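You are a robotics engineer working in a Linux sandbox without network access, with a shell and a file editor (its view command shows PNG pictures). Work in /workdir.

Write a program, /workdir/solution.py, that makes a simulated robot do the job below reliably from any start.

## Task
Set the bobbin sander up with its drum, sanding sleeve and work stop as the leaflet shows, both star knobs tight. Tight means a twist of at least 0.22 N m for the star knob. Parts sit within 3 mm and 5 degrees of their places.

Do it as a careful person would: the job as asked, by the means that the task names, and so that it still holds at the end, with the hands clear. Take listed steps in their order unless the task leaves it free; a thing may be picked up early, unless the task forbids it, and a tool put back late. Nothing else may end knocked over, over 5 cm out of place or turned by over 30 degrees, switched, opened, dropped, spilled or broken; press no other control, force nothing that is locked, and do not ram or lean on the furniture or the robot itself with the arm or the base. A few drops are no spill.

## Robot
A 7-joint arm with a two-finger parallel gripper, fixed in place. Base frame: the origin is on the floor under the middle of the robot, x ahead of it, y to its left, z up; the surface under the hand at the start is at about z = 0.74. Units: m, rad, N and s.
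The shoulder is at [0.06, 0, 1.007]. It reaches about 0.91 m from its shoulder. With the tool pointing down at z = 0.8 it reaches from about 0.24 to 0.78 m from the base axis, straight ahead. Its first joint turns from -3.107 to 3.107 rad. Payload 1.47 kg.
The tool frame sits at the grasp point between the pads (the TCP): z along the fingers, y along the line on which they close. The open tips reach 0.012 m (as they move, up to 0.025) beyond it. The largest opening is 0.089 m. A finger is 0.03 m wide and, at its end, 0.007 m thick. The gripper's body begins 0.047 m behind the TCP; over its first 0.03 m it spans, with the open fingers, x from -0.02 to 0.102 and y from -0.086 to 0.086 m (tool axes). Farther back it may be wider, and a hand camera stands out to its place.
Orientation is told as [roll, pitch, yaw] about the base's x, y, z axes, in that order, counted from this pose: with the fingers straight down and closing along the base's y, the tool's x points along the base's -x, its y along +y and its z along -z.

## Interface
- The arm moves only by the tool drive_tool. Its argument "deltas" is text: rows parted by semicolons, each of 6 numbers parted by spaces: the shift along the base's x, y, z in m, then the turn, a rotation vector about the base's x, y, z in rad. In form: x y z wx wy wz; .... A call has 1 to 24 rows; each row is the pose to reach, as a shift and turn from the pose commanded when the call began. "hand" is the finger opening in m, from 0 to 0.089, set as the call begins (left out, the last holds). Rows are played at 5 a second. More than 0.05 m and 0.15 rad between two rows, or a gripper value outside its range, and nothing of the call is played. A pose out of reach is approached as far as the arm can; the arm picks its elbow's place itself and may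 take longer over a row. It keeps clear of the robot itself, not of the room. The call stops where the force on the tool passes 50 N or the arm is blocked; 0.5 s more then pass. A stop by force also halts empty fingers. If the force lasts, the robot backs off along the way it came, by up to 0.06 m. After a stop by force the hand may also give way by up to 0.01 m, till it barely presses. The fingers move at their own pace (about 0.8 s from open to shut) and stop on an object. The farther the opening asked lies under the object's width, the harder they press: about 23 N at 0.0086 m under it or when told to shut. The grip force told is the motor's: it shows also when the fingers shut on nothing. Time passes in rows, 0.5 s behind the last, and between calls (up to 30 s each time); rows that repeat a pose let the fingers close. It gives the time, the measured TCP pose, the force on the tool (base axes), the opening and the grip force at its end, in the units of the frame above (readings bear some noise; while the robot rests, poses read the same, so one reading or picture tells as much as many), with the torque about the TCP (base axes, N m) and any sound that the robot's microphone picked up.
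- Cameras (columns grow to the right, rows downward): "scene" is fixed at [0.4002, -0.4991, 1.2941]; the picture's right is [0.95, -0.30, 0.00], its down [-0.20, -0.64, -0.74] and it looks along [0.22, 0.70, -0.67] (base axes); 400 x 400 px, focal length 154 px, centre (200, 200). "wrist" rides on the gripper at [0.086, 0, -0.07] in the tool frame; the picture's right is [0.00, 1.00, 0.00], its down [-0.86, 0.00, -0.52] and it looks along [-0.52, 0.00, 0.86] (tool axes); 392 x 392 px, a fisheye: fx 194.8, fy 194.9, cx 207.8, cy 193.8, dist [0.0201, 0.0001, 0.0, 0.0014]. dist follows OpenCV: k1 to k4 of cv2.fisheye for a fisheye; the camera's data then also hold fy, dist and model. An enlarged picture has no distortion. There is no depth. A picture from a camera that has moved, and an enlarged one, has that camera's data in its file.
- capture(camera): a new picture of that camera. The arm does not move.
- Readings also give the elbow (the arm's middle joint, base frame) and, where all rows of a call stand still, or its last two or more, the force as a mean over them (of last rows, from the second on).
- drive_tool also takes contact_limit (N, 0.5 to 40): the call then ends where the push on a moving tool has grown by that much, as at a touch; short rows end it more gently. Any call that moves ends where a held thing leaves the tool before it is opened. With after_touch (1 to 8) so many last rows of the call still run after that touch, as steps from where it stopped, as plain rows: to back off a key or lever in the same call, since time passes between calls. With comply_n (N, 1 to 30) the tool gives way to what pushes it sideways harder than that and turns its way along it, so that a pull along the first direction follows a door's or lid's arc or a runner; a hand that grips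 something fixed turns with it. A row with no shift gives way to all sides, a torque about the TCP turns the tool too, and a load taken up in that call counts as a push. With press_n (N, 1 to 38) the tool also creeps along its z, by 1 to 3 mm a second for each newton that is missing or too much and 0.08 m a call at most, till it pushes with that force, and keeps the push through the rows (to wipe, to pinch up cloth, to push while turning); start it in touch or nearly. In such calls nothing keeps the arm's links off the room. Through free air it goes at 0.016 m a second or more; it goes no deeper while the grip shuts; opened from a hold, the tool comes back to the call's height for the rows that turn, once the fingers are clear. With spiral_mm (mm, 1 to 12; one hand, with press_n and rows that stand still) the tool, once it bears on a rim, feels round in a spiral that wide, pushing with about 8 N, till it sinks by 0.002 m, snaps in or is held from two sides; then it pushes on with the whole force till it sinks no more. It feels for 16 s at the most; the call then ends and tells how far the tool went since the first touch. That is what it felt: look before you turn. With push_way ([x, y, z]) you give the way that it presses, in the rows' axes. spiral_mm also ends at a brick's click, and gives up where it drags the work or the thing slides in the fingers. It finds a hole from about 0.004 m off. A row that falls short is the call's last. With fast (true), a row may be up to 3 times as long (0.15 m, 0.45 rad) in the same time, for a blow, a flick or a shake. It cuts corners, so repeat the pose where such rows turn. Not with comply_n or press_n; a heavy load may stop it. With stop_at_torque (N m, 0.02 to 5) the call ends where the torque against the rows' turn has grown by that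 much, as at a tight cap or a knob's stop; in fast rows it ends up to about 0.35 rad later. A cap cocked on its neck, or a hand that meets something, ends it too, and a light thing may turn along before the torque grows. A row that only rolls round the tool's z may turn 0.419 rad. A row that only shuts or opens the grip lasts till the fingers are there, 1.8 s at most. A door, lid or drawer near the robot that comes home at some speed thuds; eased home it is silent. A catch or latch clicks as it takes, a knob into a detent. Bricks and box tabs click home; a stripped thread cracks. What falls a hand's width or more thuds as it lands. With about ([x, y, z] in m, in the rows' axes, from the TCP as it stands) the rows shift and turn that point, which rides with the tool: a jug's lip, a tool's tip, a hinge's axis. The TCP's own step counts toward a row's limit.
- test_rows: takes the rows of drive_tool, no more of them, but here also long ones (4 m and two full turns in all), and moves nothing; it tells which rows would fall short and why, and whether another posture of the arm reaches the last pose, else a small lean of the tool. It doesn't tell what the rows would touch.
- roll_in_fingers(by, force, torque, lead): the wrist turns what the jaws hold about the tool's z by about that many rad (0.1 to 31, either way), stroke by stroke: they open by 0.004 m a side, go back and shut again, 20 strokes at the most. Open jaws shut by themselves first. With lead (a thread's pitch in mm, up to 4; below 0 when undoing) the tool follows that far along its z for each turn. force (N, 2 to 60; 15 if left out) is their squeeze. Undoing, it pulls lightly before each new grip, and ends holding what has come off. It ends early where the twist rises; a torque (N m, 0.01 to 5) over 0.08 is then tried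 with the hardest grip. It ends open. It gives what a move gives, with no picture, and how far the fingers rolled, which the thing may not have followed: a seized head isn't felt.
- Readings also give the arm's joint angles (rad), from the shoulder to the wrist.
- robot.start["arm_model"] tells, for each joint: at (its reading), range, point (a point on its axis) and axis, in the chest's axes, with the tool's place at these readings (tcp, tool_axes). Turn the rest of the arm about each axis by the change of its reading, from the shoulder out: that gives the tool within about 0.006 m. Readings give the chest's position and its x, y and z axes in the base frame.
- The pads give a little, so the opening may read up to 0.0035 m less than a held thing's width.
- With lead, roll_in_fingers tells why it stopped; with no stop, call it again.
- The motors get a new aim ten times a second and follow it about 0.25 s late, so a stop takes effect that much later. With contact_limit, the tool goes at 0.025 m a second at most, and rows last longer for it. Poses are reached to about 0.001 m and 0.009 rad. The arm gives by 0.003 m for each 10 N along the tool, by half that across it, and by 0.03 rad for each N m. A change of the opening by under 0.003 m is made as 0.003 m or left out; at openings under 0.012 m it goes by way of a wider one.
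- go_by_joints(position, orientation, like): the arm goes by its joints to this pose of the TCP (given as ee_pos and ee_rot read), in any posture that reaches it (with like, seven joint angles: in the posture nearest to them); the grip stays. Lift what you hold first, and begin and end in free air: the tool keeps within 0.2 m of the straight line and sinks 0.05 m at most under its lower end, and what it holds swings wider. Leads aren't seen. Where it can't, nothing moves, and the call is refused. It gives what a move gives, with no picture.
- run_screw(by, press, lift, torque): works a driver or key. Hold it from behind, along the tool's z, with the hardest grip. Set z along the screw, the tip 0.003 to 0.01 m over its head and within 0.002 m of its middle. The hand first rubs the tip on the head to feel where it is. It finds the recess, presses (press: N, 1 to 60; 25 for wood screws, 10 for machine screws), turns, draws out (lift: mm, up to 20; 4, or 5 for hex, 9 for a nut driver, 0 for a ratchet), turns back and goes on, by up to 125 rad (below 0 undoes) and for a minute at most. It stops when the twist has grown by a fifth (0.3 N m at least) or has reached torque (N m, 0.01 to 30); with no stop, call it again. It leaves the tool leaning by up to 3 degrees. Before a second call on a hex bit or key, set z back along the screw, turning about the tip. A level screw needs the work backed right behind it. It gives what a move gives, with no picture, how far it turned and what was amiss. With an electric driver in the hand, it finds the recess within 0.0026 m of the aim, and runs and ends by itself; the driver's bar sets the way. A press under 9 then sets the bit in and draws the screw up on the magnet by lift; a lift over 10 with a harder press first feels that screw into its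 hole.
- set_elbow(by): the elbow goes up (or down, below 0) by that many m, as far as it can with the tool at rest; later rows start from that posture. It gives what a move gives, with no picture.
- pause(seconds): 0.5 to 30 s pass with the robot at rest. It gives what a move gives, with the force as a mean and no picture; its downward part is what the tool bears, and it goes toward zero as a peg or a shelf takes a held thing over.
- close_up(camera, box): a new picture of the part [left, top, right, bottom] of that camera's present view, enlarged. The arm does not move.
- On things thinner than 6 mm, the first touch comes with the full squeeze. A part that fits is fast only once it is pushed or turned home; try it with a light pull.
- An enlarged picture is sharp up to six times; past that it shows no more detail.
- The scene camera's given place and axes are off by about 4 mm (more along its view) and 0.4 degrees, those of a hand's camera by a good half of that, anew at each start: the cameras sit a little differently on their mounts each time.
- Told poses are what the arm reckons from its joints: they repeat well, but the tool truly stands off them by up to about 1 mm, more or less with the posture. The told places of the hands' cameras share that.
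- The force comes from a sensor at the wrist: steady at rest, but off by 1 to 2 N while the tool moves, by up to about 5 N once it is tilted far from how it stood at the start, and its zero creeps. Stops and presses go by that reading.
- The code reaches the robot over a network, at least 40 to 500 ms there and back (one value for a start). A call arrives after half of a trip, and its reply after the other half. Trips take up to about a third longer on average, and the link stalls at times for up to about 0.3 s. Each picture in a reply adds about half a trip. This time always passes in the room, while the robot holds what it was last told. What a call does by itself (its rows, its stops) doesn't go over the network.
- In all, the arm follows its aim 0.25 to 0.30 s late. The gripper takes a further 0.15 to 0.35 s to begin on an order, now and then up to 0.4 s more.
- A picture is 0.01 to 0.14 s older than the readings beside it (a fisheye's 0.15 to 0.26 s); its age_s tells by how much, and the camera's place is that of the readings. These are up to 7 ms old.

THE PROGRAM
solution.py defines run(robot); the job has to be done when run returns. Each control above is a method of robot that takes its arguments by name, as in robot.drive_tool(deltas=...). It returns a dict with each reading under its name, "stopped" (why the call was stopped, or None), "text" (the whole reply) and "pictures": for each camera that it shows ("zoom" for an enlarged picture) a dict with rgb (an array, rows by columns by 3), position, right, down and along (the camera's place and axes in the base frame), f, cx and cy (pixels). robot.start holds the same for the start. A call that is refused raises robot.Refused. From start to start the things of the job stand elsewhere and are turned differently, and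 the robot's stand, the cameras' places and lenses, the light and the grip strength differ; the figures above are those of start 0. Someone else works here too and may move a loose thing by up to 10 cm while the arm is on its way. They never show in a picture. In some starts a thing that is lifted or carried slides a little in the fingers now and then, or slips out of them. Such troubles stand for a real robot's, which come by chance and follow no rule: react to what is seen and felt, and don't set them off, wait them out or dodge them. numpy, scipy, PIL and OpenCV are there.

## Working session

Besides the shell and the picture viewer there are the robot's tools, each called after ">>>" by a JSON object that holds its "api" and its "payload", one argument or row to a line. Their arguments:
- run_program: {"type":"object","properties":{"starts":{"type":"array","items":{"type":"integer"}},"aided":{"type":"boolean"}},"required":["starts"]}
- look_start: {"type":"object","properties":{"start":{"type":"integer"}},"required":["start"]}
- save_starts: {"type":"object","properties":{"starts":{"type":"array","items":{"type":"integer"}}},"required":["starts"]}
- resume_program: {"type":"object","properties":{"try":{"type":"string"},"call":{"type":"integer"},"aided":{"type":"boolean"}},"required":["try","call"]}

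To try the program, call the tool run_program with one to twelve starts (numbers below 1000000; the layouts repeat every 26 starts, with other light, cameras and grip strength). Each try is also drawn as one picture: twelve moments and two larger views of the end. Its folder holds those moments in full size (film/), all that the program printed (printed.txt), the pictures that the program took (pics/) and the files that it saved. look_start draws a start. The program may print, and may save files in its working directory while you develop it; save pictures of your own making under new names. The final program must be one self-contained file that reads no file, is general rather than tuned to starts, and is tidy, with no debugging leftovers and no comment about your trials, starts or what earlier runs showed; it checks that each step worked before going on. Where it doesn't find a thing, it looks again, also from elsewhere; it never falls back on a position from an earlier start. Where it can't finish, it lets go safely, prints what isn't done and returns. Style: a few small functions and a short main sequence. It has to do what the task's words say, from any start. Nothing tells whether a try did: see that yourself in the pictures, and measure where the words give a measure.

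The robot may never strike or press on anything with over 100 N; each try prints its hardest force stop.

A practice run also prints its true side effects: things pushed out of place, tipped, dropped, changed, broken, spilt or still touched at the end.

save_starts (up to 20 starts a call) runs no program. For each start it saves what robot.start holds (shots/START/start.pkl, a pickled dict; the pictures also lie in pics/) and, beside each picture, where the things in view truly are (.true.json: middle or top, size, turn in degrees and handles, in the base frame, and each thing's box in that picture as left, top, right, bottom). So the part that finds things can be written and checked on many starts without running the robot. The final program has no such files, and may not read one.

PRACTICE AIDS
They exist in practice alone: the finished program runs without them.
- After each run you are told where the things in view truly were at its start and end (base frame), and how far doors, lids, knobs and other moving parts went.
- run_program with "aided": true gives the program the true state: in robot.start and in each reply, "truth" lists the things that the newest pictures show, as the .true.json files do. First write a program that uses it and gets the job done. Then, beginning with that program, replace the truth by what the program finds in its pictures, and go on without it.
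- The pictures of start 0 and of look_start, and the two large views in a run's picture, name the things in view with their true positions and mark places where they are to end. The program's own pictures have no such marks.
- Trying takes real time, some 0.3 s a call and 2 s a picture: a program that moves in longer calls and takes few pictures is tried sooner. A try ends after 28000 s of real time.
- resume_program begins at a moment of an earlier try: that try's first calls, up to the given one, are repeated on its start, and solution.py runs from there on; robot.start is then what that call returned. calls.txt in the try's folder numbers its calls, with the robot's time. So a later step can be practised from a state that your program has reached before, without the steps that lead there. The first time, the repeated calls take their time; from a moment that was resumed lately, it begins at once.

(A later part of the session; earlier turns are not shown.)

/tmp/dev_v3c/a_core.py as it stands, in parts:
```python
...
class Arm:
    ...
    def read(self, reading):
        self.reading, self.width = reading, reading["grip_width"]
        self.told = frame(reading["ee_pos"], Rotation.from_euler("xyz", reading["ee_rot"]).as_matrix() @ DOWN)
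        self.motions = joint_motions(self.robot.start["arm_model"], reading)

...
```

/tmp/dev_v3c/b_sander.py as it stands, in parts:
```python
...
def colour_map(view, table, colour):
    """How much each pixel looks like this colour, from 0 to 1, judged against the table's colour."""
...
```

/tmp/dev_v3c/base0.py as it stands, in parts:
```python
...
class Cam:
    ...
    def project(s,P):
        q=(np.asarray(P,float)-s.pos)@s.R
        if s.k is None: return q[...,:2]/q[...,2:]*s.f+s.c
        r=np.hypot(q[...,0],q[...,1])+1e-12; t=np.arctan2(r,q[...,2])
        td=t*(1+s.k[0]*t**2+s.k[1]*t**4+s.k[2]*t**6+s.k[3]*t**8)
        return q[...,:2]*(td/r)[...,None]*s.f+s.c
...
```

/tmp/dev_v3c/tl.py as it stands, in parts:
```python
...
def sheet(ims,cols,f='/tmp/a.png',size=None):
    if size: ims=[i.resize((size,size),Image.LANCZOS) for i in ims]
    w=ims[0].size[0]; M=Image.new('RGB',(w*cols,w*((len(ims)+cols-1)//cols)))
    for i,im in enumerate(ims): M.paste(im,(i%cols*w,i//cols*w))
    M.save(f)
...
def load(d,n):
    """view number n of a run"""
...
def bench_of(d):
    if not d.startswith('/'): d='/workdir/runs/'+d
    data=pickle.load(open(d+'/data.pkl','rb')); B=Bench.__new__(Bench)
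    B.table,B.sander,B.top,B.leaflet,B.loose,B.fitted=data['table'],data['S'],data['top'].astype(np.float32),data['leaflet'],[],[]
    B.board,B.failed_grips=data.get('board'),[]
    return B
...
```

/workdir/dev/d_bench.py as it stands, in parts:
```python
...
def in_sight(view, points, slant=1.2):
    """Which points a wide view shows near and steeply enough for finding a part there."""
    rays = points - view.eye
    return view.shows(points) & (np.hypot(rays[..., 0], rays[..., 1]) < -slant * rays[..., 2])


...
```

>>> {"api": "run_program", "payload": {
  "starts": [40,41,42,43,44,45,46,47,48,49,50,51],
  "aided": true
}}

```text
start 40: the program ran to its end; ended at 2448 s after 1206 calls; force stops 0; side effects: none; picture: runs/061_start40/film.png
truly, at the start (base frame, m): drum washer middle [0.447, 0.309, 0.765], turned -62.0 degrees; throat ring middle [0.554, 0.315, 0.766], turned -62.0 degrees; rubber drum middle [0.487, -0.21, 0.785], turned 77.0 degrees; sanding sleeve middle [0.765, -0.288, 0.785], turned -62.0 degrees; drum washer middle [0.488, 0.231, 0.765], turned -62.0 degrees; work stop middle [0.648, -0.162, 0.751], turned 86.0 degrees; star knob middle [0.459, -0.054, 0.753], turned -96.0 degrees; star knob middle [0.345, -0.222, 0.753], turned -84.0 degrees
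truly, at the end (base frame, m): drum washer middle [0.605, 0.01, 0.849], turned -133.0 degrees; throat ring middle [0.604, 0.01, 0.762], turned 174.0 degrees; sanding sleeve middle [0.605, 0.01, 0.801], turned -40.0 degrees; work stop middle [0.652, 0.003, 0.835], turned 90.0 degrees; star knob middle [0.605, 0.01, 0.865], turned -150.0 degrees; star knob middle [0.345, -0.222, 0.753], turned -84.0 degrees; parts board middle [0.516, 0.296, 0.753], turned -62.0 degrees
Trying again, as the lower washer was let go in practice.
Trying again, as the throat ring was let go in practice.
Trying again, as the rubber drum was let go in practice.
Trying again, as the work stop had to be drawn clear.
Trying again, as the work stop was let go in practice.
Trying again, as no work stop is seen.
Trying again, as no work stop is seen.
Trying again, as no work stop is seen.
Trying again, as no work stop is seen.
Trying again, as no work stop is seen.
Trying again, as no work stop is seen.
Trying again, as no work stop is seen.
Trying again, as no work stop is seen.
Trying again, as no work stop is seen.
Trying again, as no work stop is seen.
Trying again, as no work stop is seen.
Trying again, as no work stop is seen.
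Trying again, as no work stop is seen.
Trying again, as no work stop is seen.
Trying again, as no work stop is seen.
Trying again, as no work stop is seen.
Trying again, as no work stop is seen.
Trying again, as no work stop is seen.
Stopped, as the work stop could not be fitted. Not done: work stop, stud's star knob

start 41: the program ran to its end; ended at 1651 s after 666 calls; force stops 0; side effects: none; picture: runs/061_start41/film.png
truly, at the start (base frame, m): drum washer middle [0.136, 0.648, 0.765], turned -45.0 degrees; throat ring middle [0.236, 0.684, 0.766], turned -45.0 degrees; rubber drum middle [0.474, 0.168, 0.785], turned -70.0 degrees; sanding sleeve middle [0.657, 0.221, 0.785], turned -95.0 degrees; drum washer middle [0.198, 0.585, 0.765], turned -45.0 degrees; work stop middle [0.618, 0.393, 0.751], turned -137.0 degrees; star knob middle [0.51, 0.349, 0.753], turned 110.0 degrees; star knob middle [0.752, 0.157, 0.753], turned -137.0 degrees
truly, at the end (base frame, m): throat ring middle [0.456, 0.54, 0.762], turned -50.0 degrees; sanding sleeve middle [0.456, 0.541, 0.801], turned -140.0 degrees; drum washer middle [0.456, 0.541, 0.849], turned -89.0 degrees; work stop middle [0.385, 0.612, 0.777], turned -45.0 degrees; star knob middle [0.456, 0.541, 0.865], turned 73.0 degrees; star knob middle [0.359, 0.585, 0.801], turned -61.0 degrees; parts board middle [0.206, 0.655, 0.753], turned -45.0 degrees; leaflet middle [0.605, 0.732, 0.873], turned -32.0 degrees
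Trying again, as the lower washer was let go in practice.
Trying again, as the throat ring was let go in practice.
Trying again, as the rubber drum was let go in practice.
Trying again, as the sanding sleeve was let go in practice.
Trying again, as the spindle's star knob was let go in practice.
Trying again, as the spindle's star knob needs another hold.
The sander is set up.

start 42: the program ran to its end; ended at 1673 s after 643 calls; force stops 0; side effects: none; picture: runs/061_start42/film.png
truly, at the start (base frame, m): drum washer middle [0.651, 0.387, 0.765], turned -93.0 degrees; throat ring middle [0.746, 0.338, 0.766], turned -93.0 degrees; rubber drum middle [0.463, -0.247, 0.785], turned -95.0 degrees; sanding sleeve middle [0.728, -0.167, 0.785], turned -169.0 degrees; drum washer middle [0.646, 0.3, 0.765], turned -93.0 degrees; work stop middle [0.454, -0.092, 0.751], turned 37.0 degrees; star knob middle [0.658, -0.059, 0.753], turned -59.0 degrees; star knob middle [0.639, -0.201, 0.753], turned 12.0 degrees
truly, at the end (base frame, m): drum washer middle [0.605, 0.11, 0.849], turned 175.0 degrees; throat ring middle [0.605, 0.11, 0.762], turned -99.0 degrees; sanding sleeve middle [0.605, 0.11, 0.801], turned -130.0 degrees; work stop middle [0.604, 0.211, 0.777], turned 90.0 degrees; star knob middle [0.605, 0.11, 0.865], turned -5.0 degrees; star knob middle [0.567, 0.21, 0.801], turned 71.0 degrees; parts board middle [0.703, 0.34, 0.753], turned -93.0 degrees; leaflet middle [0.906, 0.01, 0.873], turned -87.0 degrees
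Trying again, as the lower washer was let go in practice.
Trying again, as the throat ring was let go in practice.
Trying again, as the rubber drum was let go in practice.
Trying again, as the sanding sleeve was let go in practice.
Trying again, as the upper washer was let go in practice.
Trying again, as the star knob had to be drawn clear.
Trying again, as the spindle's star knob was let go in practice.
Trying again, as the work stop was let go in practice.
Trying again, as the stud's star knob was let go in practice.
The sander is set up.

start 43: the program ran to its end; ended at 1801 s after 1181 calls; force stops 0; side effects: none; picture: runs/061_start43/film.png
truly, at the start (base frame, m): drum washer middle [0.138, 0.524, 0.765], turned -38.0 degrees; throat ring middle [0.232, 0.574, 0.766], turned -38.0 degrees; rubber drum middle [0.353, 0.276, 0.785], turned -24.0 degrees; sanding sleeve middle [0.721, 0.181, 0.785], turned 134.0 degrees; drum washer middle [0.207, 0.47, 0.765], turned -38.0 degrees; work stop middle [0.531, 0.097, 0.751], turned 64.0 degrees; star knob middle [0.62, 0.313, 0.753], turned 165.0 degrees; star knob middle [0.43, 0.161, 0.753], turned -48.0 degrees; parts board middle [0.206, 0.54, 0.753], turned -38.0 degrees
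truly, at the end (base frame, m): drum washer middle [0.138, 0.524, 0.765], turned -38.0 degrees; throat ring middle [0.456, 0.47, 0.762], turned 141.0 degrees; rubber drum middle [0.546, 0.219, 0.763], turned -70.0 degrees; sanding sleeve middle [0.721, 0.181, 0.785], turned 134.0 degrees; drum washer middle [0.456, 0.47, 0.753], turned -118.0 degrees; work stop middle [0.531, 0.097, 0.751], turned 64.0 degrees; star knob middle [0.62, 0.313, 0.753], turned 165.0 degrees; star knob middle [0.43, 0.161, 0.753], turned -48.0 degrees
Trying again, as the lower washer was let go in practice.
Trying again, as the throat ring was let go in practice.
Trying again, as the arm stopped on its way: it fell short.
Trying again, as the rubber drum was let go in practice.
Trying again, as the rubber drum needs another hold.
Trying again, as the rubber drum needs another hold.
Trying again, as the rubber drum needs another hold.
Trying again, as the rubber drum needs another hold.
Trying again, as the rubber drum needs another hold.
Trying again, as the rubber drum needs another hold.
Trying again, as the rubber drum needs another hold.
Trying again, as the rubber drum needs another hold.
Trying again, as the rubber drum needs another hold.
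Trying again, as the rubber drum needs another hold.
Trying again, as the rubber drum needs another hold.
Trying again, as the rubber drum needs another hold.
Trying again, as the rubber drum needs another hold.
Trying again, as the rubber drum needs another hold.
Trying again, as the rubber drum needs another hold.
Trying again, as the rubber drum needs another hold.
Trying again, as the rubber drum needs another hold.
Trying again, as the rubber drum needs another hold.
Trying again, as the rubber drum needs another hold.
Stopped, as the rubber drum could not be fitted. Not done: rubber drum, sanding sleeve, upper washer, spindle's star knob, work stop, stud's star knob

start 44: the program ran to its end; ended at 2093 s after 1000 calls; force stops 0; side effects: sander sleeve on the floor; picture: runs/061_start44/film.png
truly, at the start (base frame, m): drum washer middle [0.539, 0.366, 0.765], turned -75.0 degrees; throat ring middle [0.644, 0.348, 0.766], turned -75.0 degrees; rubber drum middle [0.46, -0.069, 0.785], turned 154.0 degrees; sanding sleeve middle [0.58, -0.348, 0.785], turned 8.0 degrees; drum washer middle [0.561, 0.28, 0.765], turned -75.0 degrees; work stop middle [0.687, -0.275, 0.751], turned -91.0 degrees; star knob middle [0.542, -0.161, 0.753], turned 17.0 degrees; star knob middle [0.614, -0.184, 0.753], turned -30.0 degrees
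truly, at the end (base frame, m): drum washer middle [0.605, 0.06, 0.753], turned -93.0 degrees; throat ring middle [0.605, 0.06, 0.762], turned -32.0 degrees; rubber drum middle [0.605, 0.06, 0.801], turned 172.0 degrees; drum washer middle [0.475, 0.178, 0.757], turned -79.0 degrees; work stop middle [0.687, -0.275, 0.751], turned -91.0 degrees; star knob middle [0.542, -0.161, 0.753], turned 17.0 degrees; star knob middle [0.614, -0.184, 0.753], turned -30.0 degrees; parts board middle [0.603, 0.337, 0.753], turned -75.0 degrees
Trying again, as the lower washer was let go in practice.
Trying again, as the throat ring was let go in practice.
Trying again, as the rubber drum was let go in practice.
Trying again, as the sanding sleeve was let go in practice.
Trying again, as no sanding sleeve is seen.
Trying again, as no sanding sleeve is seen.
Trying again, as no sanding sleeve is seen.
Trying again, as no sanding sleeve is seen.
Trying again, as no sanding sleeve is seen.
Trying again, as no sanding sleeve is seen.
Trying again, as no sanding sleeve is seen.
Trying again, as no sanding sleeve is seen.
Trying again, as no sanding sleeve is seen.
Trying again, as no sanding sleeve is seen.
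Trying again, as no sanding sleeve is seen.
Trying again, as no sanding sleeve is seen.
Trying again, as no sanding sleeve is seen.
Trying again, as no sanding sleeve is seen.
Trying again, as no sanding sleeve is seen.
Trying again, as no sanding sleeve is seen.
Trying again, as no sanding sleeve is seen.
Trying again, as no sanding sleeve is seen.
Trying again, as no sanding sleeve is seen.
Stopped, as the sanding sleeve could not be fitted. Not done: sanding sleeve, upper washer, spindle's star knob, work stop, stud's star knob

start 45: the program ran to its end; ended at 1869 s after 783 calls; force stops 0; side effects: none; picture: runs/061_start45/film.png
truly, at the start (base frame, m): drum washer middle [0.139, 0.61, 0.765], turned -22.0 degrees; throat ring middle [0.216, 0.683, 0.766], turned -22.0 degrees; rubber drum middle [0.539, 0.153, 0.785], turned 9.0 degrees; sanding sleeve middle [0.598, 0.359, 0.785], turned -133.0 degrees; drum washer middle [0.221, 0.577, 0.765], turned -22.0 degrees; work stop middle [0.637, 0.08, 0.751], turned -67.0 degrees; star knob middle [0.38, 0.312, 0.753], turned -84.0 degrees; star knob middle [0.791, 0.323, 0.753], turned -145.0 degrees
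truly, at the end (base frame, m): drum washer middle [0.456, 0.47, 0.849], turned -122.0 degrees; throat ring middle [0.456, 0.471, 0.762], turned 24.0 degrees; sanding sleeve middle [0.456, 0.47, 0.801], turned -24.0 degrees; work stop middle [0.385, 0.541, 0.777], turned -45.0 degrees; star knob middle [0.456, 0.47, 0.865], turned 78.0 degrees; star knob middle [0.359, 0.514, 0.801], turned -121.0 degrees; parts board middle [0.2, 0.644, 0.753], turned -22.0 degrees; leaflet middle [0.657, 0.636, 0.873], turned -37.0 degrees
Trying again, as the lower washer was let go in practice.
Trying again, as the throat ring was let go in practice.
Trying again, as the sanding sleeve was let go in practice.
Trying again, as the upper washer was let go in practice.
Trying again, as the arm stopped on its way: it fell short.
Trying again, as the spindle's star knob was let go in practice.
Trying again, as the spindle's star knob needs another hold.
Trying again, as the work stop was let go in practice.
Trying again, as the stud's star knob needs another hold.
Trying again, as the arm stopped on its way: it fell short.
The sander is set up.

start 46: the program ran to its end; ended at 1645 s after 679 calls; force stops 0; side effects: none; picture: runs/061_start46/film.png
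truly, at the start (base frame, m): drum washer middle [0.494, 0.622, 0.765], turned -126.0 degrees; throat ring middle [0.546, 0.529, 0.766], turned -126.0 degrees; rubber drum middle [0.431, 0.088, 0.785], turned -143.0 degrees; sanding sleeve middle [0.573, -0.07, 0.785], turned 66.0 degrees; drum washer middle [0.442, 0.551, 0.765], turned -126.0 degrees; work stop middle [0.458, -0.048, 0.751], turned 11.0 degrees; star knob middle [0.768, -0.074, 0.753], turned 24.0 degrees; star knob middle [0.528, -0.22, 0.753], turned 72.0 degrees
truly, at the end (base frame, m): throat ring middle [0.605, 0.26, 0.762], turned -135.0 degrees; sanding sleeve middle [0.605, 0.26, 0.801], turned 98.0 degrees; drum washer middle [0.605, 0.26, 0.849], turned -145.0 degrees; work stop middle [0.604, 0.361, 0.777], turned -90.0 degrees; star knob middle [0.605, 0.26, 0.865], turned -26.0 degrees; star knob middle [0.567, 0.36, 0.801], turned 153.0 degrees; parts board middle [0.512, 0.554, 0.753], turned -126.0 degrees; leaflet middle [0.892, 0.304, 0.873], turned -80.0 degrees
Trying again, as the lower washer was let go in practice.
Trying again, as the sanding sleeve was let go in practice.
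Trying again, as the upper washer was let go in practice.
Trying again, as the spindle's star knob was let go in practice.
Trying again, as the work stop was let go in practice.
Trying again, as the work stop had to be drawn clear.
Trying again, as the stud's star knob was let go in practice.
Trying again, as the stud's star knob needs another hold.
The sander is set up.

start 47: the program ran to its end; ended at 1349 s after 517 calls; force stops 0; side effects: none; picture: runs/061_start47/film.png
truly, at the start (base frame, m): drum washer middle [0.575, 0.429, 0.765], turned -88.0 degrees; throat ring middle [0.674, 0.388, 0.766], turned -88.0 degrees; rubber drum middle [0.55, -0.135, 0.785], turned 52.0 degrees; sanding sleeve middle [0.55, -0.315, 0.785], turned -155.0 degrees; drum washer middle [0.579, 0.341, 0.765], turned -88.0 degrees; work stop middle [0.452, -0.117, 0.751], turned 10.0 degrees; star knob middle [0.676, -0.283, 0.753], turned -140.0 degrees; star knob middle [0.471, -0.315, 0.753], turned -179.0 degrees
truly, at the end (base frame, m): drum washer middle [0.555, 0.11, 0.849], turned -21.0 degrees; throat ring middle [0.555, 0.11, 0.762], turned 133.0 degrees; sanding sleeve middle [0.555, 0.11, 0.801], turned -31.0 degrees; work stop middle [0.555, 0.211, 0.777], turned 90.0 degrees; star knob middle [0.555, 0.11, 0.865], turned -126.0 degrees; star knob middle [0.517, 0.21, 0.801], turned -108.0 degrees; parts board middle [0.631, 0.387, 0.753], turned -88.0 degrees; leaflet middle [0.844, 0.087, 0.873], turned -88.0 degrees
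Trying again, as the lower washer was let go in practice.
Trying again, as the throat ring was let go in practice.
Trying again, as the sanding sleeve was let go in practice.
Trying again, as the upper washer was let go in practice.
The sander is set up.

start 48: the program ran to its end; ended at 1467 s after 560 calls; force stops 0; side effects: none; picture: runs/061_start48/film.png
truly, at the start (base frame, m): drum washer middle [0.422, 0.356, 0.765], turned -101.0 degrees; throat ring middle [0.509, 0.295, 0.766], turned -101.0 degrees; rubber drum middle [0.628, -0.391, 0.785], turned 170.0 degrees; sanding sleeve middle [0.375, -0.071, 0.785], turned -162.0 degrees; drum washer middle [0.406, 0.269, 0.765], turned -101.0 degrees; work stop middle [0.64, -0.161, 0.751], turned 95.0 degrees; star knob middle [0.616, -0.301, 0.753], turned 85.0 degrees; star knob middle [0.307, -0.201, 0.753], turned -178.0 degrees
truly, at the end (base frame, m): drum washer middle [0.555, 0.06, 0.849], turned -73.0 degrees; throat ring middle [0.555, 0.06, 0.762], turned -78.0 degrees; sanding sleeve middle [0.555, 0.06, 0.801], turned -163.0 degrees; work stop middle [0.554, 0.161, 0.777], turned 90.0 degrees; star knob middle [0.517, 0.16, 0.801], turned 134.0 degrees; star knob middle [0.555, 0.06, 0.865], turned -153.0 degrees; parts board middle [0.467, 0.303, 0.753], turned -101.0 degrees; leaflet middle [0.841, 0.154, 0.873], turned -90.0 degrees
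Trying again, as the throat ring was let go in practice.
Trying again, as the sanding sleeve was let go in practice.
Trying again, as the upper washer was let go in practice.
Trying again, as the stud's star knob was let go in practice.
The sander is set up.

start 49: the program ran to its end; ended at 2498 s after 1165 calls; force stops 0; side effects: none; picture: runs/061_start49/film.png
truly, at the start (base frame, m): drum washer middle [0.437, 0.356, 0.765], turned -93.0 degrees; throat ring middle [0.532, 0.307, 0.766], turned -93.0 degrees; rubber drum middle [0.424, -0.128, 0.785], turned -177.0 degrees; sanding sleeve middle [0.769, -0.312, 0.785], turned -119.0 degrees; drum washer middle [0.433, 0.268, 0.765], turned -93.0 degrees; work stop middle [0.722, -0.23, 0.751], turned 93.0 degrees; star knob middle [0.541, -0.281, 0.753], turned 15.0 degrees; star knob middle [0.591, -0.118, 0.753], turned 160.0 degrees; parts board middle [0.489, 0.309, 0.753], turned -93.0 degrees
truly, at the end (base frame, m): drum washer middle [0.605, 0.06, 0.849], turned 113.0 degrees; throat ring middle [0.605, 0.06, 0.762], turned 118.0 degrees; sanding sleeve middle [0.605, 0.06, 0.801], turned -57.0 degrees; work stop middle [0.605, 0.16, 0.777], turned 90.0 degrees; star knob middle [0.567, 0.16, 0.801], turned -175.0 degrees; star knob middle [0.605, 0.06, 0.865], turned -151.0 degrees; parts board middle [0.489, 0.309, 0.753], turned -93.0 degrees; leaflet middle [0.829, 0.112, 0.873], turned -94.0 degrees
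Trying again, as the lower washer was let go in practice.
Trying again, as the fingers did not close on the washer.
Trying again, as the throat ring was let go in practice.
Trying again, as the rubber drum was let go in practice.
Trying again, as the sanding sleeve was let go in practice.
Trying again, as the sanding sleeve had to be drawn clear.
Trying again, as the sanding sleeve needs another hold.
Trying again, as the sanding sleeve had to be drawn clear.
Trying again, as the sanding sleeve is not seen between the fingers.
Trying again, as the sanding sleeve had to be drawn clear.
Trying again, as the sanding sleeve had to be drawn clear.
Trying again, as the sanding sleeve had to be drawn clear.
Trying again, as the sanding sleeve needs another hold.
Trying again, as the upper washer was let go in practice.
Trying again, as the work stop was let go in practice.
Trying again, as the stud's star knob was let go in practice.
Trying again, as the stud's star knob needs another hold.
Trying again, as the stud's star knob needs another hold.
Trying again, as the star knob slipped out of the fingers.
Trying again, as the stud's star knob needs another hold.
The sander is set up.

start 50: the program ran to its end; ended at 2186 s after 1134 calls; force stops 0; side effects: none; picture: runs/061_start50/film.png
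truly, at the start (base frame, m): drum washer middle [0.503, 0.572, 0.765], turned -117.0 degrees; throat ring middle [0.57, 0.49, 0.766], turned -117.0 degrees; rubber drum middle [0.723, -0.108, 0.785], turned 111.0 degrees; sanding sleeve middle [0.473, -0.001, 0.785], turned 54.0 degrees; drum washer middle [0.463, 0.494, 0.765], turned -117.0 degrees; work stop middle [0.363, 0.179, 0.751], turned 15.0 degrees; star knob middle [0.602, -0.121, 0.753], turned 152.0 degrees; star knob middle [0.354, -0.011, 0.753], turned 40.0 degrees
truly, at the end (base frame, m): throat ring middle [0.555, 0.21, 0.762], turned -144.0 degrees; rubber drum middle [0.555, 0.211, 0.801], turned 143.0 degrees; sanding sleeve middle [0.556, 0.21, 0.801], turned 79.0 degrees; drum washer middle [0.424, 0.312, 0.757], turned -119.0 degrees; work stop middle [0.363, 0.179, 0.751], turned 15.0 degrees; star knob middle [0.602, -0.121, 0.753], turned 152.0 degrees; star knob middle [0.354, -0.011, 0.753], turned 40.0 degrees; parts board middle [0.532, 0.509, 0.753], turned -117.0 degrees
Trying again, as the lower washer was let go in practice.
Trying again, as the washer slipped out of the fingers.
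Trying again, as the throat ring was let go in practice.
Trying again, as the sanding sleeve was let go in practice.
Trying again, as no washer is seen.
Trying again, as no washer is seen.
Trying again, as no washer is seen.
Trying again, as no washer is seen.
Trying again, as no washer is seen.
Trying again, as no washer is seen.
Trying again, as no washer is seen.
Trying again, as no washer is seen.
Trying again, as no washer is seen.
Trying again, as no washer is seen.
Trying again, as no washer is seen.
Trying again, as no washer is seen.
Trying again, as no washer is seen.
Trying again, as no washer is seen.
Trying again, as no washer is seen.
Trying again, as no washer is seen.
Trying again, as no washer is seen.
Trying again, as no washer is seen.
Trying again, as no washer is seen.
Trying again, as no washer is seen.
Stopped, as the upper washer could not be fitted. Not done: upper washer, spindle's star knob, work stop, stud's star knob

start 51: the program ran to its end; ended at 1881 s after 794 calls; force stops 0; side effects: none; picture: runs/061_start51/film.png
truly, at the start (base frame, m): drum washer middle [0.507, 0.294, 0.765], turned -112.0 degrees; throat ring middle [0.58, 0.217, 0.766], turned -112.0 degrees; rubber drum middle [0.715, -0.315, 0.785], turned 29.0 degrees; sanding sleeve middle [0.428, -0.193, 0.785], turned -113.0 degrees; drum washer middle [0.474, 0.212, 0.765], turned -112.0 degrees; work stop middle [0.512, -0.359, 0.751], turned -102.0 degrees; star knob middle [0.352, -0.408, 0.753], turned 15.0 degrees; star knob middle [0.74, -0.432, 0.753], turned 49.0 degrees; parts board middle [0.541, 0.233, 0.753], turned -112.0 degrees
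truly, at the end (base frame, m): throat ring middle [0.605, -0.04, 0.762], turned -126.0 degrees; sanding sleeve middle [0.605, -0.039, 0.801], turned -82.0 degrees; drum washer middle [0.605, -0.04, 0.849], turned 146.0 degrees; work stop middle [0.605, 0.061, 0.777], turned 90.0 degrees; star knob middle [0.567, 0.06, 0.801], turned 47.0 degrees; star knob middle [0.605, -0.04, 0.865], turned 30.0 degrees; parts board middle [0.541, 0.233, 0.753], turned -112.0 degrees; leaflet middle [0.859, 0.013, 0.873], turned -99.0 degrees
Trying again, as the lower washer was let go in practice.
Trying again, as the throat ring was let go in practice.
Trying again, as the rubber drum was let go in practice.
Trying again, as the upper washer was let go in practice.
Trying again, as the spindle's star knob needs another hold.
Trying again, as the spindle's star knob was let go in practice.
Trying again, as the work stop was let go in practice.
Trying again, as the stud's star knob was let go in practice.
The sander is set up.
```

```bash
cd /workdir; grep -n -v '^  #' runs/061_start43/log.txt | grep -v 'spot \|colour\|check\|NOTE\|guess' | sed -n '/STEP rubber/,$p' | uniq -c -f1 | cut -c1-180 | head -32; echo; grep -n -v '^  #' runs/061_start50/log.txt | grep -v 'colour\|check' | grep 'washer\|TROUBLE\|STEP' | cut -c1-180 | head -60
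```

```text
      1 424:STEP rubber drum
      1 425:    hold rubber drum 0.0 [ 0.4028  0.7557  0.8239 -0.0576 -0.0002  0.0001] (0.07,) 0.316
      1 434:    close rubber drum @262 [0.3528 0.276  0.785 ] q=0.91 tilt=[-0.1 -0.2] | true [0.353, 0.276, 0.785] tilt 0 yaw -24.0 err=[-0.2 -0.   0. ]
      1 435:    hold rubber drum 0.0 [ 0.4022  0.7556  0.824  -0.0574  0.0032 -0.0019] (0.07,) 0.317
      1 442:    between rubber drum @268 [0.3528 0.2759 0.7851] q=0.88 tilt=[-0.1 -0.2] | true [0.353, 0.276, 0.785] tilt 0 yaw -24.0 err=[-0.2 -0.1  0.1]
      1 447:    DROP rubber drum at [0.369  0.3358 0.8303] of 8 15
      1 449:TROUBLE the rubber drum was let go in practice
      1 490:    hold rubber drum 2.1 [ 0.4402  0.7792  0.7685  1.4221 -0.6708  0.    ] (0.07,) 0.234
      1 500:    close rubber drum @295 [0.3982 0.2736 0.7641] q=1.00 tilt=[-33.5  46.5] | true [0.398, 0.274, 0.764] tilt 90 yaw 36.0 err=[ 0.2 -0.4  0.1]
      1 501:    hold rubber drum 9.5 [ 0.4337  0.6821  0.7762  1.5046 -0.0723  0.1081] (0.07,) 0.316
      1 508:    between rubber drum @301 [0.3989 0.2742 0.7641] q=0.85 tilt=[-33.3  46.6] | true [0.398, 0.274, 0.764] tilt 90 yaw 36.0 err=[0.9 0.2 0.1]
      1 512:TROUBLE the rubber drum needs another hold
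      1 519:    hold rubber drum 8.8 [ 0.4916  0.4302  0.7691 -0.0811  0.8708 -0.    ] (0.07,) 0.361
      1 522:    setdown [ 0.5361  0.4234  0.7762 -0.0744 -0.0708  0.    ] 2.2204460492503128e-16 [0.548 0.22  0.764]
      1 562:    hold rubber drum 8.8 [ 0.4916  0.4302  0.7691 -0.0811  0.8708 -0.    ] (0.07,) 0.361
      1 573:    close rubber drum @342 [0.5498 0.2173 0.7652] q=0.99 tilt=[53.6 20.2] | true [0.55, 0.218, 0.763] tilt 90 yaw -70.0 err=[-0.2 -0.7  2.2]
      1 574:    hold rubber drum 9.5 [ 0.5362  0.4167  0.7774 -0.0539 -0.0424 -0.0403] (0.07,) 0.178
      1 584:    between rubber drum @351 [0.5518 0.2186 0.7643] q=0.90 tilt=[53.7 20. ] | true [0.55, 0.218, 0.763] tilt 90 yaw -70.0 err=[1.8 0.6 1.3]
      1 588:TROUBLE the rubber drum needs another hold
      1 596:    hold rubber drum 8.8 [ 0.4916  0.4302  0.7691 -0.0811  0.8708 -0.    ] (0.07,) 0.361
      1 598:    setdown [ 0.5361  0.4234  0.7762 -0.0744 -0.0708  0.    ] 2.2204460492503128e-16 [0.548 0.22  0.764]
      1 638:    hold rubber drum 8.8 [ 0.4916  0.4302  0.7691 -0.0811  0.8708 -0.    ] (0.07,) 0.361
      1 648:    close rubber drum @390 [0.5462 0.2182 0.7651] q=1.00 tilt=[53.8 19.7] | true [0.546, 0.219, 0.763] tilt 90 yaw -70.0 err=[ 0.2 -0.8  2.1]
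      1 649:    hold rubber drum 9.5 [ 0.5333  0.4188  0.7772 -0.0582 -0.0443 -0.134 ] (0.07,) 0.181
      1 657:    between rubber drum @397 [0.5483 0.2188 0.7642] q=0.88 tilt=[53.8 19.8] | true [0.546, 0.219, 0.763] tilt 90 yaw -70.0 err=[ 2.3 -0.2  1.2]
      1 661:TROUBLE the rubber drum needs another hold
      1 668:    hold rubber drum 8.8 [ 0.4916  0.4302  0.7691 -0.0811  0.8708 -0.    ] (0.07,) 0.361
      1 670:    setdown [ 0.5361  0.4234  0.7762 -0.0744 -0.0708  0.    ] 2.2204460492503128e-16 [0.548 0.22  0.764]
      1 712:    hold rubber drum 8.8 [ 0.4916  0.4302  0.7691 -0.0811  0.8708 -0.    ] (0.07,) 0.361
      1 722:    close rubber drum @437 [0.5454 0.2175 0.7652] q=0.98 tilt=[53.8 19.7] | true [0.546, 0.218, 0.763] tilt 90 yaw -70.0 err=[-0.6 -0.5  2.2]
      1 723:    hold rubber drum 9.5 [ 0.5323  0.4211  0.7774 -0.0689 -0.0432 -0.0036] (0.07,) 0.181
      1 732:    between rubber drum @445 [0.5471 0.2183 0.7642] q=0.87 tilt=[53.8 19.6] | true [0.546, 0.218, 0.763] tilt 90 yaw -70.0 err=[1.1 0.3 1.2]

43:    spot washer [0.4589 0.5072 0.7488] 1.0 0.94 0.92
44:    spot washer [0.5002 0.5847 0.7527] 1.0 0.82 0.88
53:    spot washer [0.4629 0.4945 0.763 ] 1.0 0.68 0.86
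54:    spot washer [0.5039 0.5783 0.7551] 1.0 0.65 0.83
56:STEP lower washer
57:    hold washer 0.0 [ 0.6346  0.8863  0.7821  0.1609  0.7    -0.    ] (0.068,) 0.221
63:    spot washer [0.4632 0.4936 0.7657] 1.0 0.86 0.78
64:    spot washer [0.5018 0.5722 0.7651] 1.0 0.71 0.7
66:    close washer @41 [0.4626 0.493  0.765 ] q=0.85 tilt=[0. 0.] | true [0.463, 0.494, 0.765] tilt 0 yaw -117.0 err=[-0.4 -1.   0. ]
67:    hold washer 0.0 [ 0.6332  0.886   0.7841 -0.0133  0.6998  0.    ] (0.068,) 0.225
75:    between washer @48 [0.4628 0.4932 0.765 ] q=0.86 tilt=[0. 0.] | true [0.463, 0.494, 0.765] tilt 0 yaw -117.0 err=[-0.2 -0.8  0. ]
80:    DROP lower washer at [0.4263 0.3135 0.7943] of 7 21
82:TROUBLE the lower washer was let go in practice
87:    NOTE drum washer [0.424, 0.312, 0.757] tilt 32
88:    NOTE drum washer [0.424, 0.312, 0.757] tilt 32
106:    hold washer 0.0 [0.7203 0.9105 0.7842 0.6603 0.7    0.0001] (0.068,) 0.111
113:    spot washer [0.5024 0.5719 0.7658] 1.0 0.88 0.72
115:    close washer @72 [0.5023 0.5718 0.765 ] q=0.89 tilt=[-0.  0.] | true [0.503, 0.572, 0.765] tilt 0 yaw -117.0 err=[-0.7 -0.2  0. ]
116:    hold washer 0.0 [0.7203 0.9096 0.7841 0.6613 0.7    0.0002] (0.068,) 0.111
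123:    between washer @78 [0.5029 0.572  0.765 ] q=0.89 tilt=[-0.  0.] | true [0.503, 0.572, 0.765] tilt 0 yaw -117.0 err=[-0.1 -0.   0. ]
128:TROUBLE the washer slipped out of the fingers
133:    NOTE drum washer [0.503, 0.573, 0.765] tilt 0
134:    NOTE drum washer [0.424, 0.312, 0.757] tilt 32
135:    NOTE drum washer [0.503, 0.573, 0.765] tilt 0
136:    NOTE drum washer [0.424, 0.312, 0.757] tilt 32
161:    spot washer [0.643  0.3272 0.769 ] 1.0 0.51 0.27
163:    guess washer @101 [0.6427 0.3237 0.769 ] q=0.25 tilt=[-0.  0.] | true [0.424, 0.312, 0.757] tilt 32 yaw -119.0 err=[218.7  11.7  12. ]
172:    spot washer [0.504  0.5759 0.759 ] 1.0 0.67 0.79
173:    hold washer 3.0 [ 0.7249  0.9136  0.7841  0.1336  0.7    -0.    ] (0.068,) 0.133
177:    spot washer [0.5028 0.5726 0.765 ] 1.0 0.88 0.73
179:    close washer @109 [0.5027 0.5724 0.765 ] q=0.80 tilt=[0. 0.] | true [0.503, 0.573, 0.765] tilt 0 yaw -116.0 err=[-0.3 -0.6  0. ]
180:    hold washer 0.0 [ 0.7204  0.9119  0.7841  0.1352  0.6998 -0.0002] (0.068,) 0.138
186:    between washer @114 [0.5027 0.5721 0.765 ] q=0.88 tilt=[0. 0.] | true [0.503, 0.573, 0.765] tilt 0 yaw -116.0 err=[-0.3 -0.9  0. ]
196:    held washer @123 [0.5556 0.2101 0.8908] q=0.78 tilt=[-0.  -0.1] off=[-0.1 -1.1  0.6] rot=[ 0.1 -0.1  0. ] | true [0.556, 0.21, 0.89] tilt 0 yaw -133.0 err=[-0.4  0.1  0.8]
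203:    held washer @128 [0.555  0.2096 0.8787] q=0.79 tilt=[-0.3 -0.3] off=[0.1 0.1 0.3] rot=[-0.  -0.3 -0. ] | true [0.555, 0.21, 0.878] tilt 0 yaw -133.0 err=[ 0.  -0.4  0.7]
211:    lowered washer @132 [0.5546 0.2097 0.7724] q=0.00 tilt=[0.2 0.1] | true [0.555, 0.21, 0.771] tilt 1 yaw -133.0 err=[-0.4 -0.3  1.4]
222:STEP throat ring
246:TROUBLE the throat ring was let go in practice
251:    NOTE drum washer [0.555, 0.21, 0.753] tilt 0
253:    NOTE drum washer [0.424, 0.312, 0.757] tilt 32
254:    NOTE drum washer [0.555, 0.21, 0.753] tilt 0
256:    NOTE drum washer [0.424, 0.312, 0.757] tilt 32
280:    spot washer [0.6421 0.3294 0.769 ] 1.0 0.52 0.25
282:    guess washer @174 [0.6416 0.3308 0.769 ] q=0.10 tilt=[0. 0.] | true [0.555, 0.21, 0.753] tilt 0 yaw -130.0 err=[ 86.6 120.8  16. ]
351:STEP rubber drum
422:STEP sanding sleeve
454:TROUBLE the sanding sleeve was let go in practice
459:    NOTE drum washer [0.555, 0.21, 0.753] tilt 0
463:    NOTE drum washer [0.424, 0.312, 0.757] tilt 32
467:    NOTE drum washer [0.424, 0.312, 0.757] tilt 32
477:STEP upper washer
484:    spot washer [0.5125 0.3266 0.769 ] 1.0 0.5 0.36
486:    guess washer @301 [0.5102 0.3236 0.769 ] q=0.25 tilt=[-0.  0.] | true [0.424, 0.312, 0.757] tilt 32 yaw -119.0 err=[86.2 11.6 12. ]
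507:    spot washer [0.469  0.0849 0.769 ] 1.0 0.53 0.25
508:    spot washer [0.4717 0.1395 0.769 ] 1.0 0.51 0.44
510:    guess washer @315 [0.4696 0.0843 0.769 ] q=0.41 tilt=[0. 0.] | true [0.424, 0.312, 0.757] tilt 32 yaw -119.0 err=[  45.6 -227.7   12. ]
512:    guess washer @316 [0.4692 0.1373 0.769 ] q=0.60 tilt=[-0.  0.] | true [0.424, 0.312, 0.757] tilt 32 yaw -119.0 err=[  45.2 -174.7   12. ]
519:    spot washer [0.4713 0.1428 0.769 ] 1.0 0.59 0.36
520:    spot washer [0.5506 0.8736 0.7436] 1.0 0.56 0.27
522:    guess washer @323 [0.4682 0.1415 0.769 ] q=0.42 tilt=[-0.  0.] | true [0.424, 0.312, 0.757] tilt 32 yaw -119.0 err=[  44.2 -170.5   12. ]
```

```bash
cd /workdir; grep -n 'capture\|close_up\|STEP' runs/061_start50/log.txt | sed -n '/STEP upper/,$p' | head -24 | tr '\n' ' '; python3 - <<'E'
exec(open('/workdir/dev/tl.py').read())
ims=[]
for r,p,ns in (('061_start50',(0.424,0.312,0.757),range(295,345)),('061_start44',(0.475,0.178,0.757),range(200,330)),('059_start32',(0.353,0.389,0.757),range(55,130))):
    k=0; seen=[]
    for n in ns:
        if not os.path.exists(f'runs/{r}/pic{n:03d}.pkl'): continue
        v=load(r,n)
        if v.dist is None or not in_sight(v,np.array(p)) or any(np.linalg.norm(v.eye-e)<0.02 for e in seen): continue
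        seen.append(v.eye); u=v.project(p); B=bench_of(r)
        box=(int(u[0])-45,int(u[1])-45,int(u[0])+45,int(u[1])+45)
        a=Image.fromarray(v.rgb.astype(np.uint8)).crop(box).resize((270,270),Image.BICUBIC); ImageDraw.Draw(a).text((2,2),f'{r} {n}',fill=(255,255,0))
        b=Image.fromarray((colour_map(v,B.table,'steel')*255).astype(np.uint8)).convert('RGB').crop(box).resize((270,270))
        ims+=[a,b]; k+=1
        if k==3: break
sheet(ims,6)
E
```

```text
477:STEP upper washer 481:  #300 capture 485:  #301 close_up 491:  #306 capture 495:  #309 capture 504:  #314 capture 509:  #315 close_up 511:  #316 close_up 518:  #322 capture 521:  #323 close_up 523:  #324 close_up 527:  #326 capture 529:  #328 capture 534:  #331 capture 535:  #332 close_up 540:  #333 close_up 544:  #336 capture 545:  #337 close_up 550:  #338 close_up 556:  #343 capture 561:  #344 close_up 563:  #345 close_up 568:  #349 capture 573:  #352 capture 
```

View /tmp/a.png

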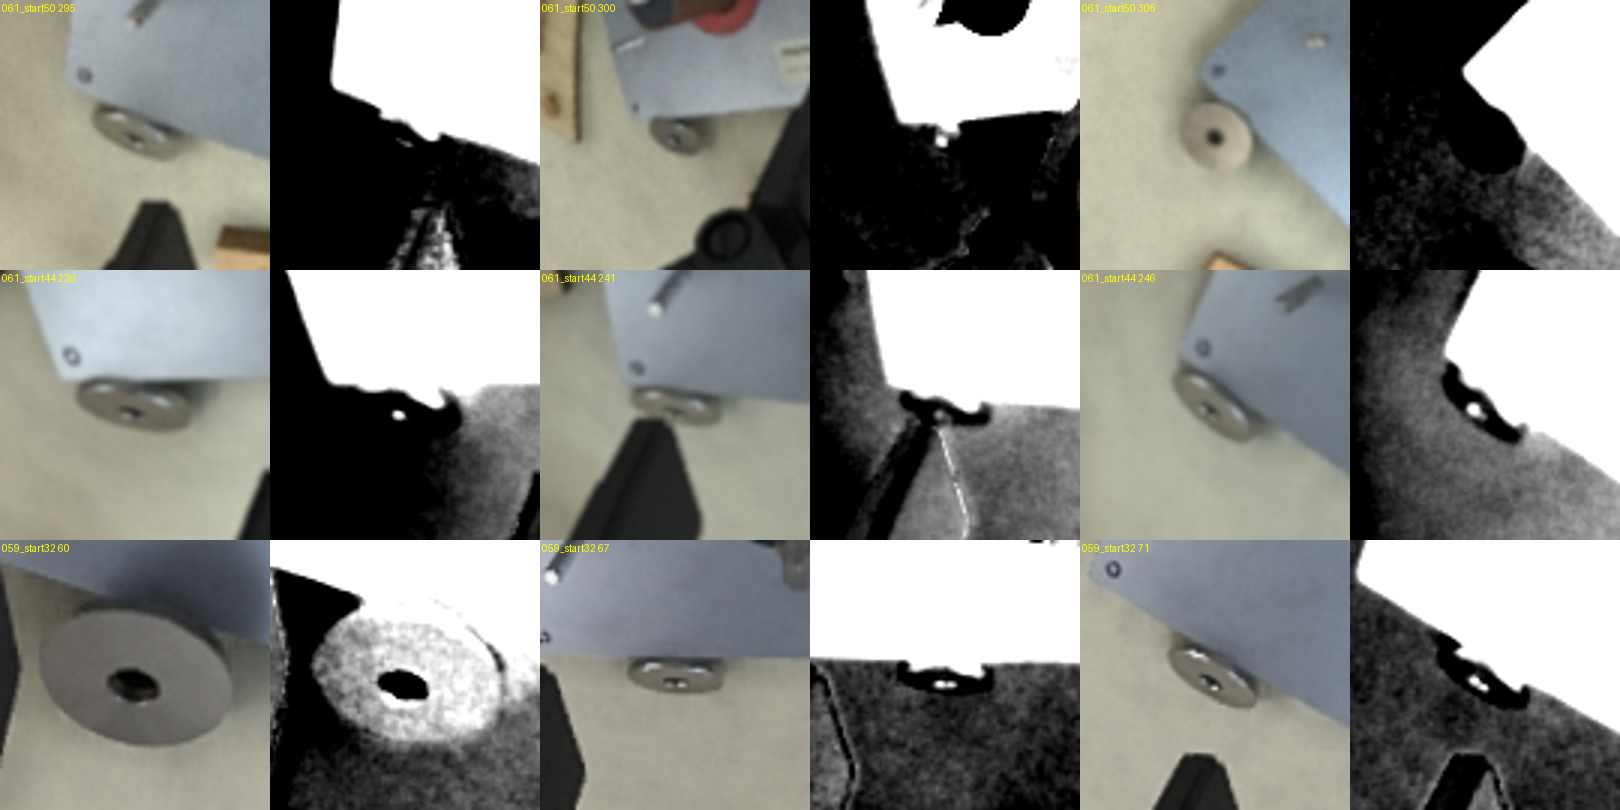

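```bash
cd /workdir; grep -n -v '^  #' runs/061_start49/log.txt | grep -v 'spot \|colour\|check\|guess' | sed -n '/STEP sand/,/STEP upper/p' | grep -v 'NOTE [dtrw]\|NOTE star' | uniq -c -f1 | cut -c1-175 | head -60; grep -h 'DROP sand' -A12 runs/061_start44/log.txt | grep 'DROP\|NOTE sand' | head; grep -h -B3 'TROUBLE the arm stopped' runs/061_start4[35]/log.txt | cut -c1-420 | grep '^  #' | grep 'reach'
```

```text
      1 397:STEP sanding sleeve
      1 398:    hold sanding sleeve 0.7 [ 0.771  -0.415   0.8269  0.0659  0.3499 -0.    ] (0.074,) 0.033
      1 408:    close sanding sleeve @251 [ 0.769  -0.3123  0.7849] q=0.90 tilt=[-0.3  0.1] | true [0.769, -0.312, 0.785] tilt 0 yaw -119.0 err=[-0.  -0.3 -0.1]
      1 409:    hold sanding sleeve 0.7 [ 0.7704 -0.4153  0.827   0.0659  0.3558 -0.001 ] (0.074,) 0.035
      1 416:    between sanding sleeve @257 [ 0.769  -0.3125  0.785 ] q=0.87 tilt=[-0.4  0. ] | true [0.769, -0.312, 0.785] tilt 0 yaw -119.0 err=[ 0.  -0.5 -0. ]
      1 421:    DROP sanding sleeve at [ 0.7513 -0.2097  0.8275] of 6 28
      1 423:TROUBLE the sanding sleeve was let go in practice
      2 428:    NOTE sanding sleeve [0.752, -0.206, 0.807] tilt 1
      1 464:    hold sanding sleeve NONE
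      1 481:    close sanding sleeve @285 [ 0.7483 -0.1389  0.767 ] q=0.93 tilt=[-3.1 57.2] | true [0.748, -0.139, 0.767] tilt 90 yaw -177.0 err=[0.3 0.1 0. ]
      1 482:    hold sanding sleeve NONE
      1 483:    drag [ 0.6898 -0.1665  0.8183 -0.6189  0.      0.    ] [-0.0212 -0.0212  0.    ]
      1 489:TROUBLE the sanding sleeve had to be drawn clear
      2 495:    NOTE sanding sleeve [0.731, -0.157, 0.767] tilt 90
      1 522:    hold sanding sleeve NONE
      1 536:    close sanding sleeve @310 [ 0.7308 -0.1572  0.767 ] q=0.93 tilt=[-3.  57.2] | true [0.731, -0.157, 0.767] tilt 90 yaw -177.0 err=[-0.2 -0.2  0. ]
      1 537:    hold sanding sleeve 9.5 [ 0.6892 -0.2313  0.7792 -1.2877 -0.072   0.    ] (0.074,) 0.03
      1 546:    between sanding sleeve @318 [ 0.7301 -0.1568  0.7671] q=0.77 tilt=[  3.  -57.2] | true [0.731, -0.157, 0.767] tilt 90 yaw -177.0 err=[-0.9  0.2  0.1]
      1 550:TROUBLE the sanding sleeve needs another hold
      2 556:    NOTE sanding sleeve [0.73, -0.157, 0.78] tilt 90
      1 560:    hold sanding sleeve 2.1 [ 0.543  -0.7526  0.7708  0.0544 -0.6708  0.    ] (0.074,) 0.012
      1 563:    setdown [ 0.5016 -0.7571  0.7792  0.0589 -0.0708  0.    ] 2.2204460492503128e-16 [ 0.424 -0.344  0.767]
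      2 569:    NOTE sanding sleeve [0.424, -0.344, 0.782] tilt 90
      2 576:    NOTE sanding sleeve [0.424, -0.344, 0.767] tilt 90
      2 583:    NOTE sanding sleeve [0.424, -0.344, 0.766] tilt 90
      1 604:    hold sanding sleeve 2.1 [ 0.543  -0.7526  0.7708  0.0544 -0.6708  0.    ] (0.074,) 0.012
      1 613:    close sanding sleeve @359 [ 0.4237 -0.3444  0.7671] q=1.00 tilt=[-43.9  36.8] | true [0.424, -0.344, 0.766] tilt 90 yaw -130.0 err=[-0.3 -0.4  1.1]
      1 614:    hold sanding sleeve 2.1 [ 0.543  -0.7534  0.7709  0.0558 -0.669   0.0001] (0.074,) 0.012
      1 622:    between sanding sleeve @366 [ 0.4528 -0.369   0.7672] q=0.77 tilt=[ 43.8 -36.9] | true [0.424, -0.344, 0.766] tilt 90 yaw -130.0 err=[ 28.8 -25.    1.2]
      1 623:    hold sanding sleeve NONE
      1 624:    drag [ 0.5665 -0.7511  0.8231 -0.0343  0.7     0.    ] [-0.0212 -0.0212  0.    ]
      1 631:TROUBLE the sanding sleeve had to be drawn clear
      2 636:    NOTE sanding sleeve [0.424, -0.344, 0.766] tilt 90
      1 660:    hold sanding sleeve 2.1 [ 0.543  -0.7534  0.7709  0.0558 -0.669   0.0001] (0.074,) 0.012
      1 668:    close sanding sleeve @394 [ 0.4238 -0.3442  0.7671] q=1.00 tilt=[-43.9  36.8] | true [0.424, -0.344, 0.766] tilt 90 yaw -130.0 err=[-0.2 -0.2  1.1]
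      1 669:    hold sanding sleeve 2.1 [ 0.543  -0.753   0.7709  0.0552 -0.669   0.0001] (0.074,) 0.012
      1 676:    between sanding sleeve @400 [ 0.4464 -0.3633  0.7672] q=0.78 tilt=[ 43.8 -36.9] | true [0.424, -0.344, 0.766] tilt 90 yaw -130.0 err=[ 22.4 -19.3   1.2]
      1 677:    hold sanding sleeve 8.8 [ 0.4873 -0.7592  0.7715  0.0839  0.8757  0.0326] (0.074,) 0.365
      1 685:    between sanding sleeve @407 [ 0.4465 -0.3634  0.7672] q=0.44 tilt=[-43.9  36.8] | true [0.424, -0.344, 0.766] tilt 90 yaw -130.0 err=[ 22.5 -19.4   1.2]
      1 686:TROUBLE the sanding sleeve is not seen between the fingers
      2 691:    NOTE sanding sleeve [0.424, -0.344, 0.766] tilt 90
      1 715:    hold sanding sleeve 9.5 [ 0.5311 -0.754   0.7794  0.0523 -0.0656  0.0209] (0.074,) 0.177
      1 724:    close sanding sleeve @428 [ 0.4246 -0.3446  0.7671] q=0.82 tilt=[-43.9  36.8] | true [0.424, -0.344, 0.766] tilt 90 yaw -130.0 err=[ 0.6 -0.6  1.1]
      1 725:    hold sanding sleeve 5.1 [ 0.5438 -0.7526  0.771   0.0548 -0.6685 -0.0001] (0.074,) 0.012
      1 732:    between sanding sleeve @434 [ 0.4505 -0.3669  0.7672] q=0.74 tilt=[ 43.8 -36.9] | true [0.424, -0.344, 0.766] tilt 90 yaw -130.0 err=[ 26.5 -22.9   1.2]
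      1 733:    drag [ 0.5634 -0.751   0.8227 -0.0344  0.7     0.    ] [-0.0212 -0.0212  0.    ]
      1 740:TROUBLE the sanding sleeve had to be drawn clear
      2 745:    NOTE sanding sleeve [0.424, -0.344, 0.766] tilt 90
      1 768:    hold sanding sleeve 2.1 [ 0.5438 -0.7526  0.771   0.0548 -0.6685 -0.0001] (0.074,) 0.012
      1 777:    close sanding sleeve @460 [ 0.4237 -0.3442  0.767 ] q=1.00 tilt=[-43.9  36.8] | true [0.424, -0.344, 0.766] tilt 90 yaw -130.0 err=[-0.3 -0.2  1. ]
      1 778:    hold sanding sleeve 2.1 [ 0.5428 -0.7532  0.7709  0.0552 -0.6692  0.0002] (0.074,) 0.013
      1 785:    between sanding sleeve @466 [ 0.4525 -0.369   0.7672] q=0.75 tilt=[ 43.9 -36.8] | true [0.424, -0.344, 0.766] tilt 90 yaw -130.0 err=[ 28.5 -25.    1.2]
      1 786:    hold sanding sleeve NONE
      1 787:    drag [ 0.5663 -0.7513  0.823  -0.0341  0.7     0.    ] [-0.0212 -0.0212  0.    ]
      1 794:TROUBLE the sanding sleeve had to be drawn clear
      2 800:    NOTE sanding sleeve [0.424, -0.344, 0.766] tilt 90
      1 824:    hold sanding sleeve 2.1 [ 0.5428 -0.7532  0.7709  0.0552 -0.6692  0.0002] (0.074,) 0.013
      1 834:    close sanding sleeve @494 [ 0.424  -0.3443  0.7671] q=1.00 tilt=[-43.9  36.8] | true [0.424, -0.344, 0.766] tilt 90 yaw -130.0 err=[-0.  -0.3  1.1]
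      1 835:    hold sanding sleeve 2.1 [ 0.5431 -0.7529  0.7709  0.0556 -0.6691  0.0002] (0.074,) 0.012
      1 842:    between sanding sleeve @500 [ 0.4476 -0.3644  0.7672] q=0.76 tilt=[ 43.8 -36.9] | true [0.424, -0.344, 0.766] tilt 90 yaw -130.0 err=[ 23.6 -20.4   1.2]
    DROP sanding sleeve at [ 0.5877 -0.3313  0.8282] of 1 27
    NOTE sanding sleeve [0.725, -0.415, 0.049] tilt 170
    NOTE sanding sleeve [0.717, -0.417, 0.045] tilt 180
  #172 drive {'contact_limit': 10, 'n': 20} t=342.6 p=[0.3684, 0.404, 0.8335] r=[-0.052, 0.86, -2.581] F=[-0.1, 0.1, -0.1] T=[-0.03, 0.03, -0.02] w=0.0165 g=25.4 J=[2.2, 0.6, -1.1, 2.3, 3.1, 0.1, -2.3] out of reach, approached as far as the arm can: row 18 (row 18: the arm would meet the robot's body; short by 0.019 m and 0.105 rad)
  #325 drive {'contact_limit': 10, 'n': 20} t=683.9 p=[0.4044, 0.4168, 0.9154] r=[-0.005, 0.592, -2.339] F=[0.3, -0.5, -1.3] T=[0.12, 0.0, 0.06] w=0.0528 g=22.9 J=[3.1, -1.0, -1.6, 2.0, 1.5, -1.1, -1.9] out of reach, approached as far as the arm can: row 17 (row 17: joint 1 at its end (1 is at the shoulder); short by 0.018 m and 0.017 rad)
  #679 drive {'hand': 0.089, 'n': 6} t=1522.1 p=[0.396, 0.4727, 0.9171] r=[-0.003, 0.108, -2.215] F=[1.0, 0.1, -0.3] T=[0.02, 0.13, 0.01] w=0.0888 g=0.1 J=[0.8, 1.2, 0.8, 0.5, 2.4, -1.5, -2.9] out of reach, approached as far as the arm can: row 2 (row 2: the arm is stretched; short by 0.007 m and 0.017 rad)
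```

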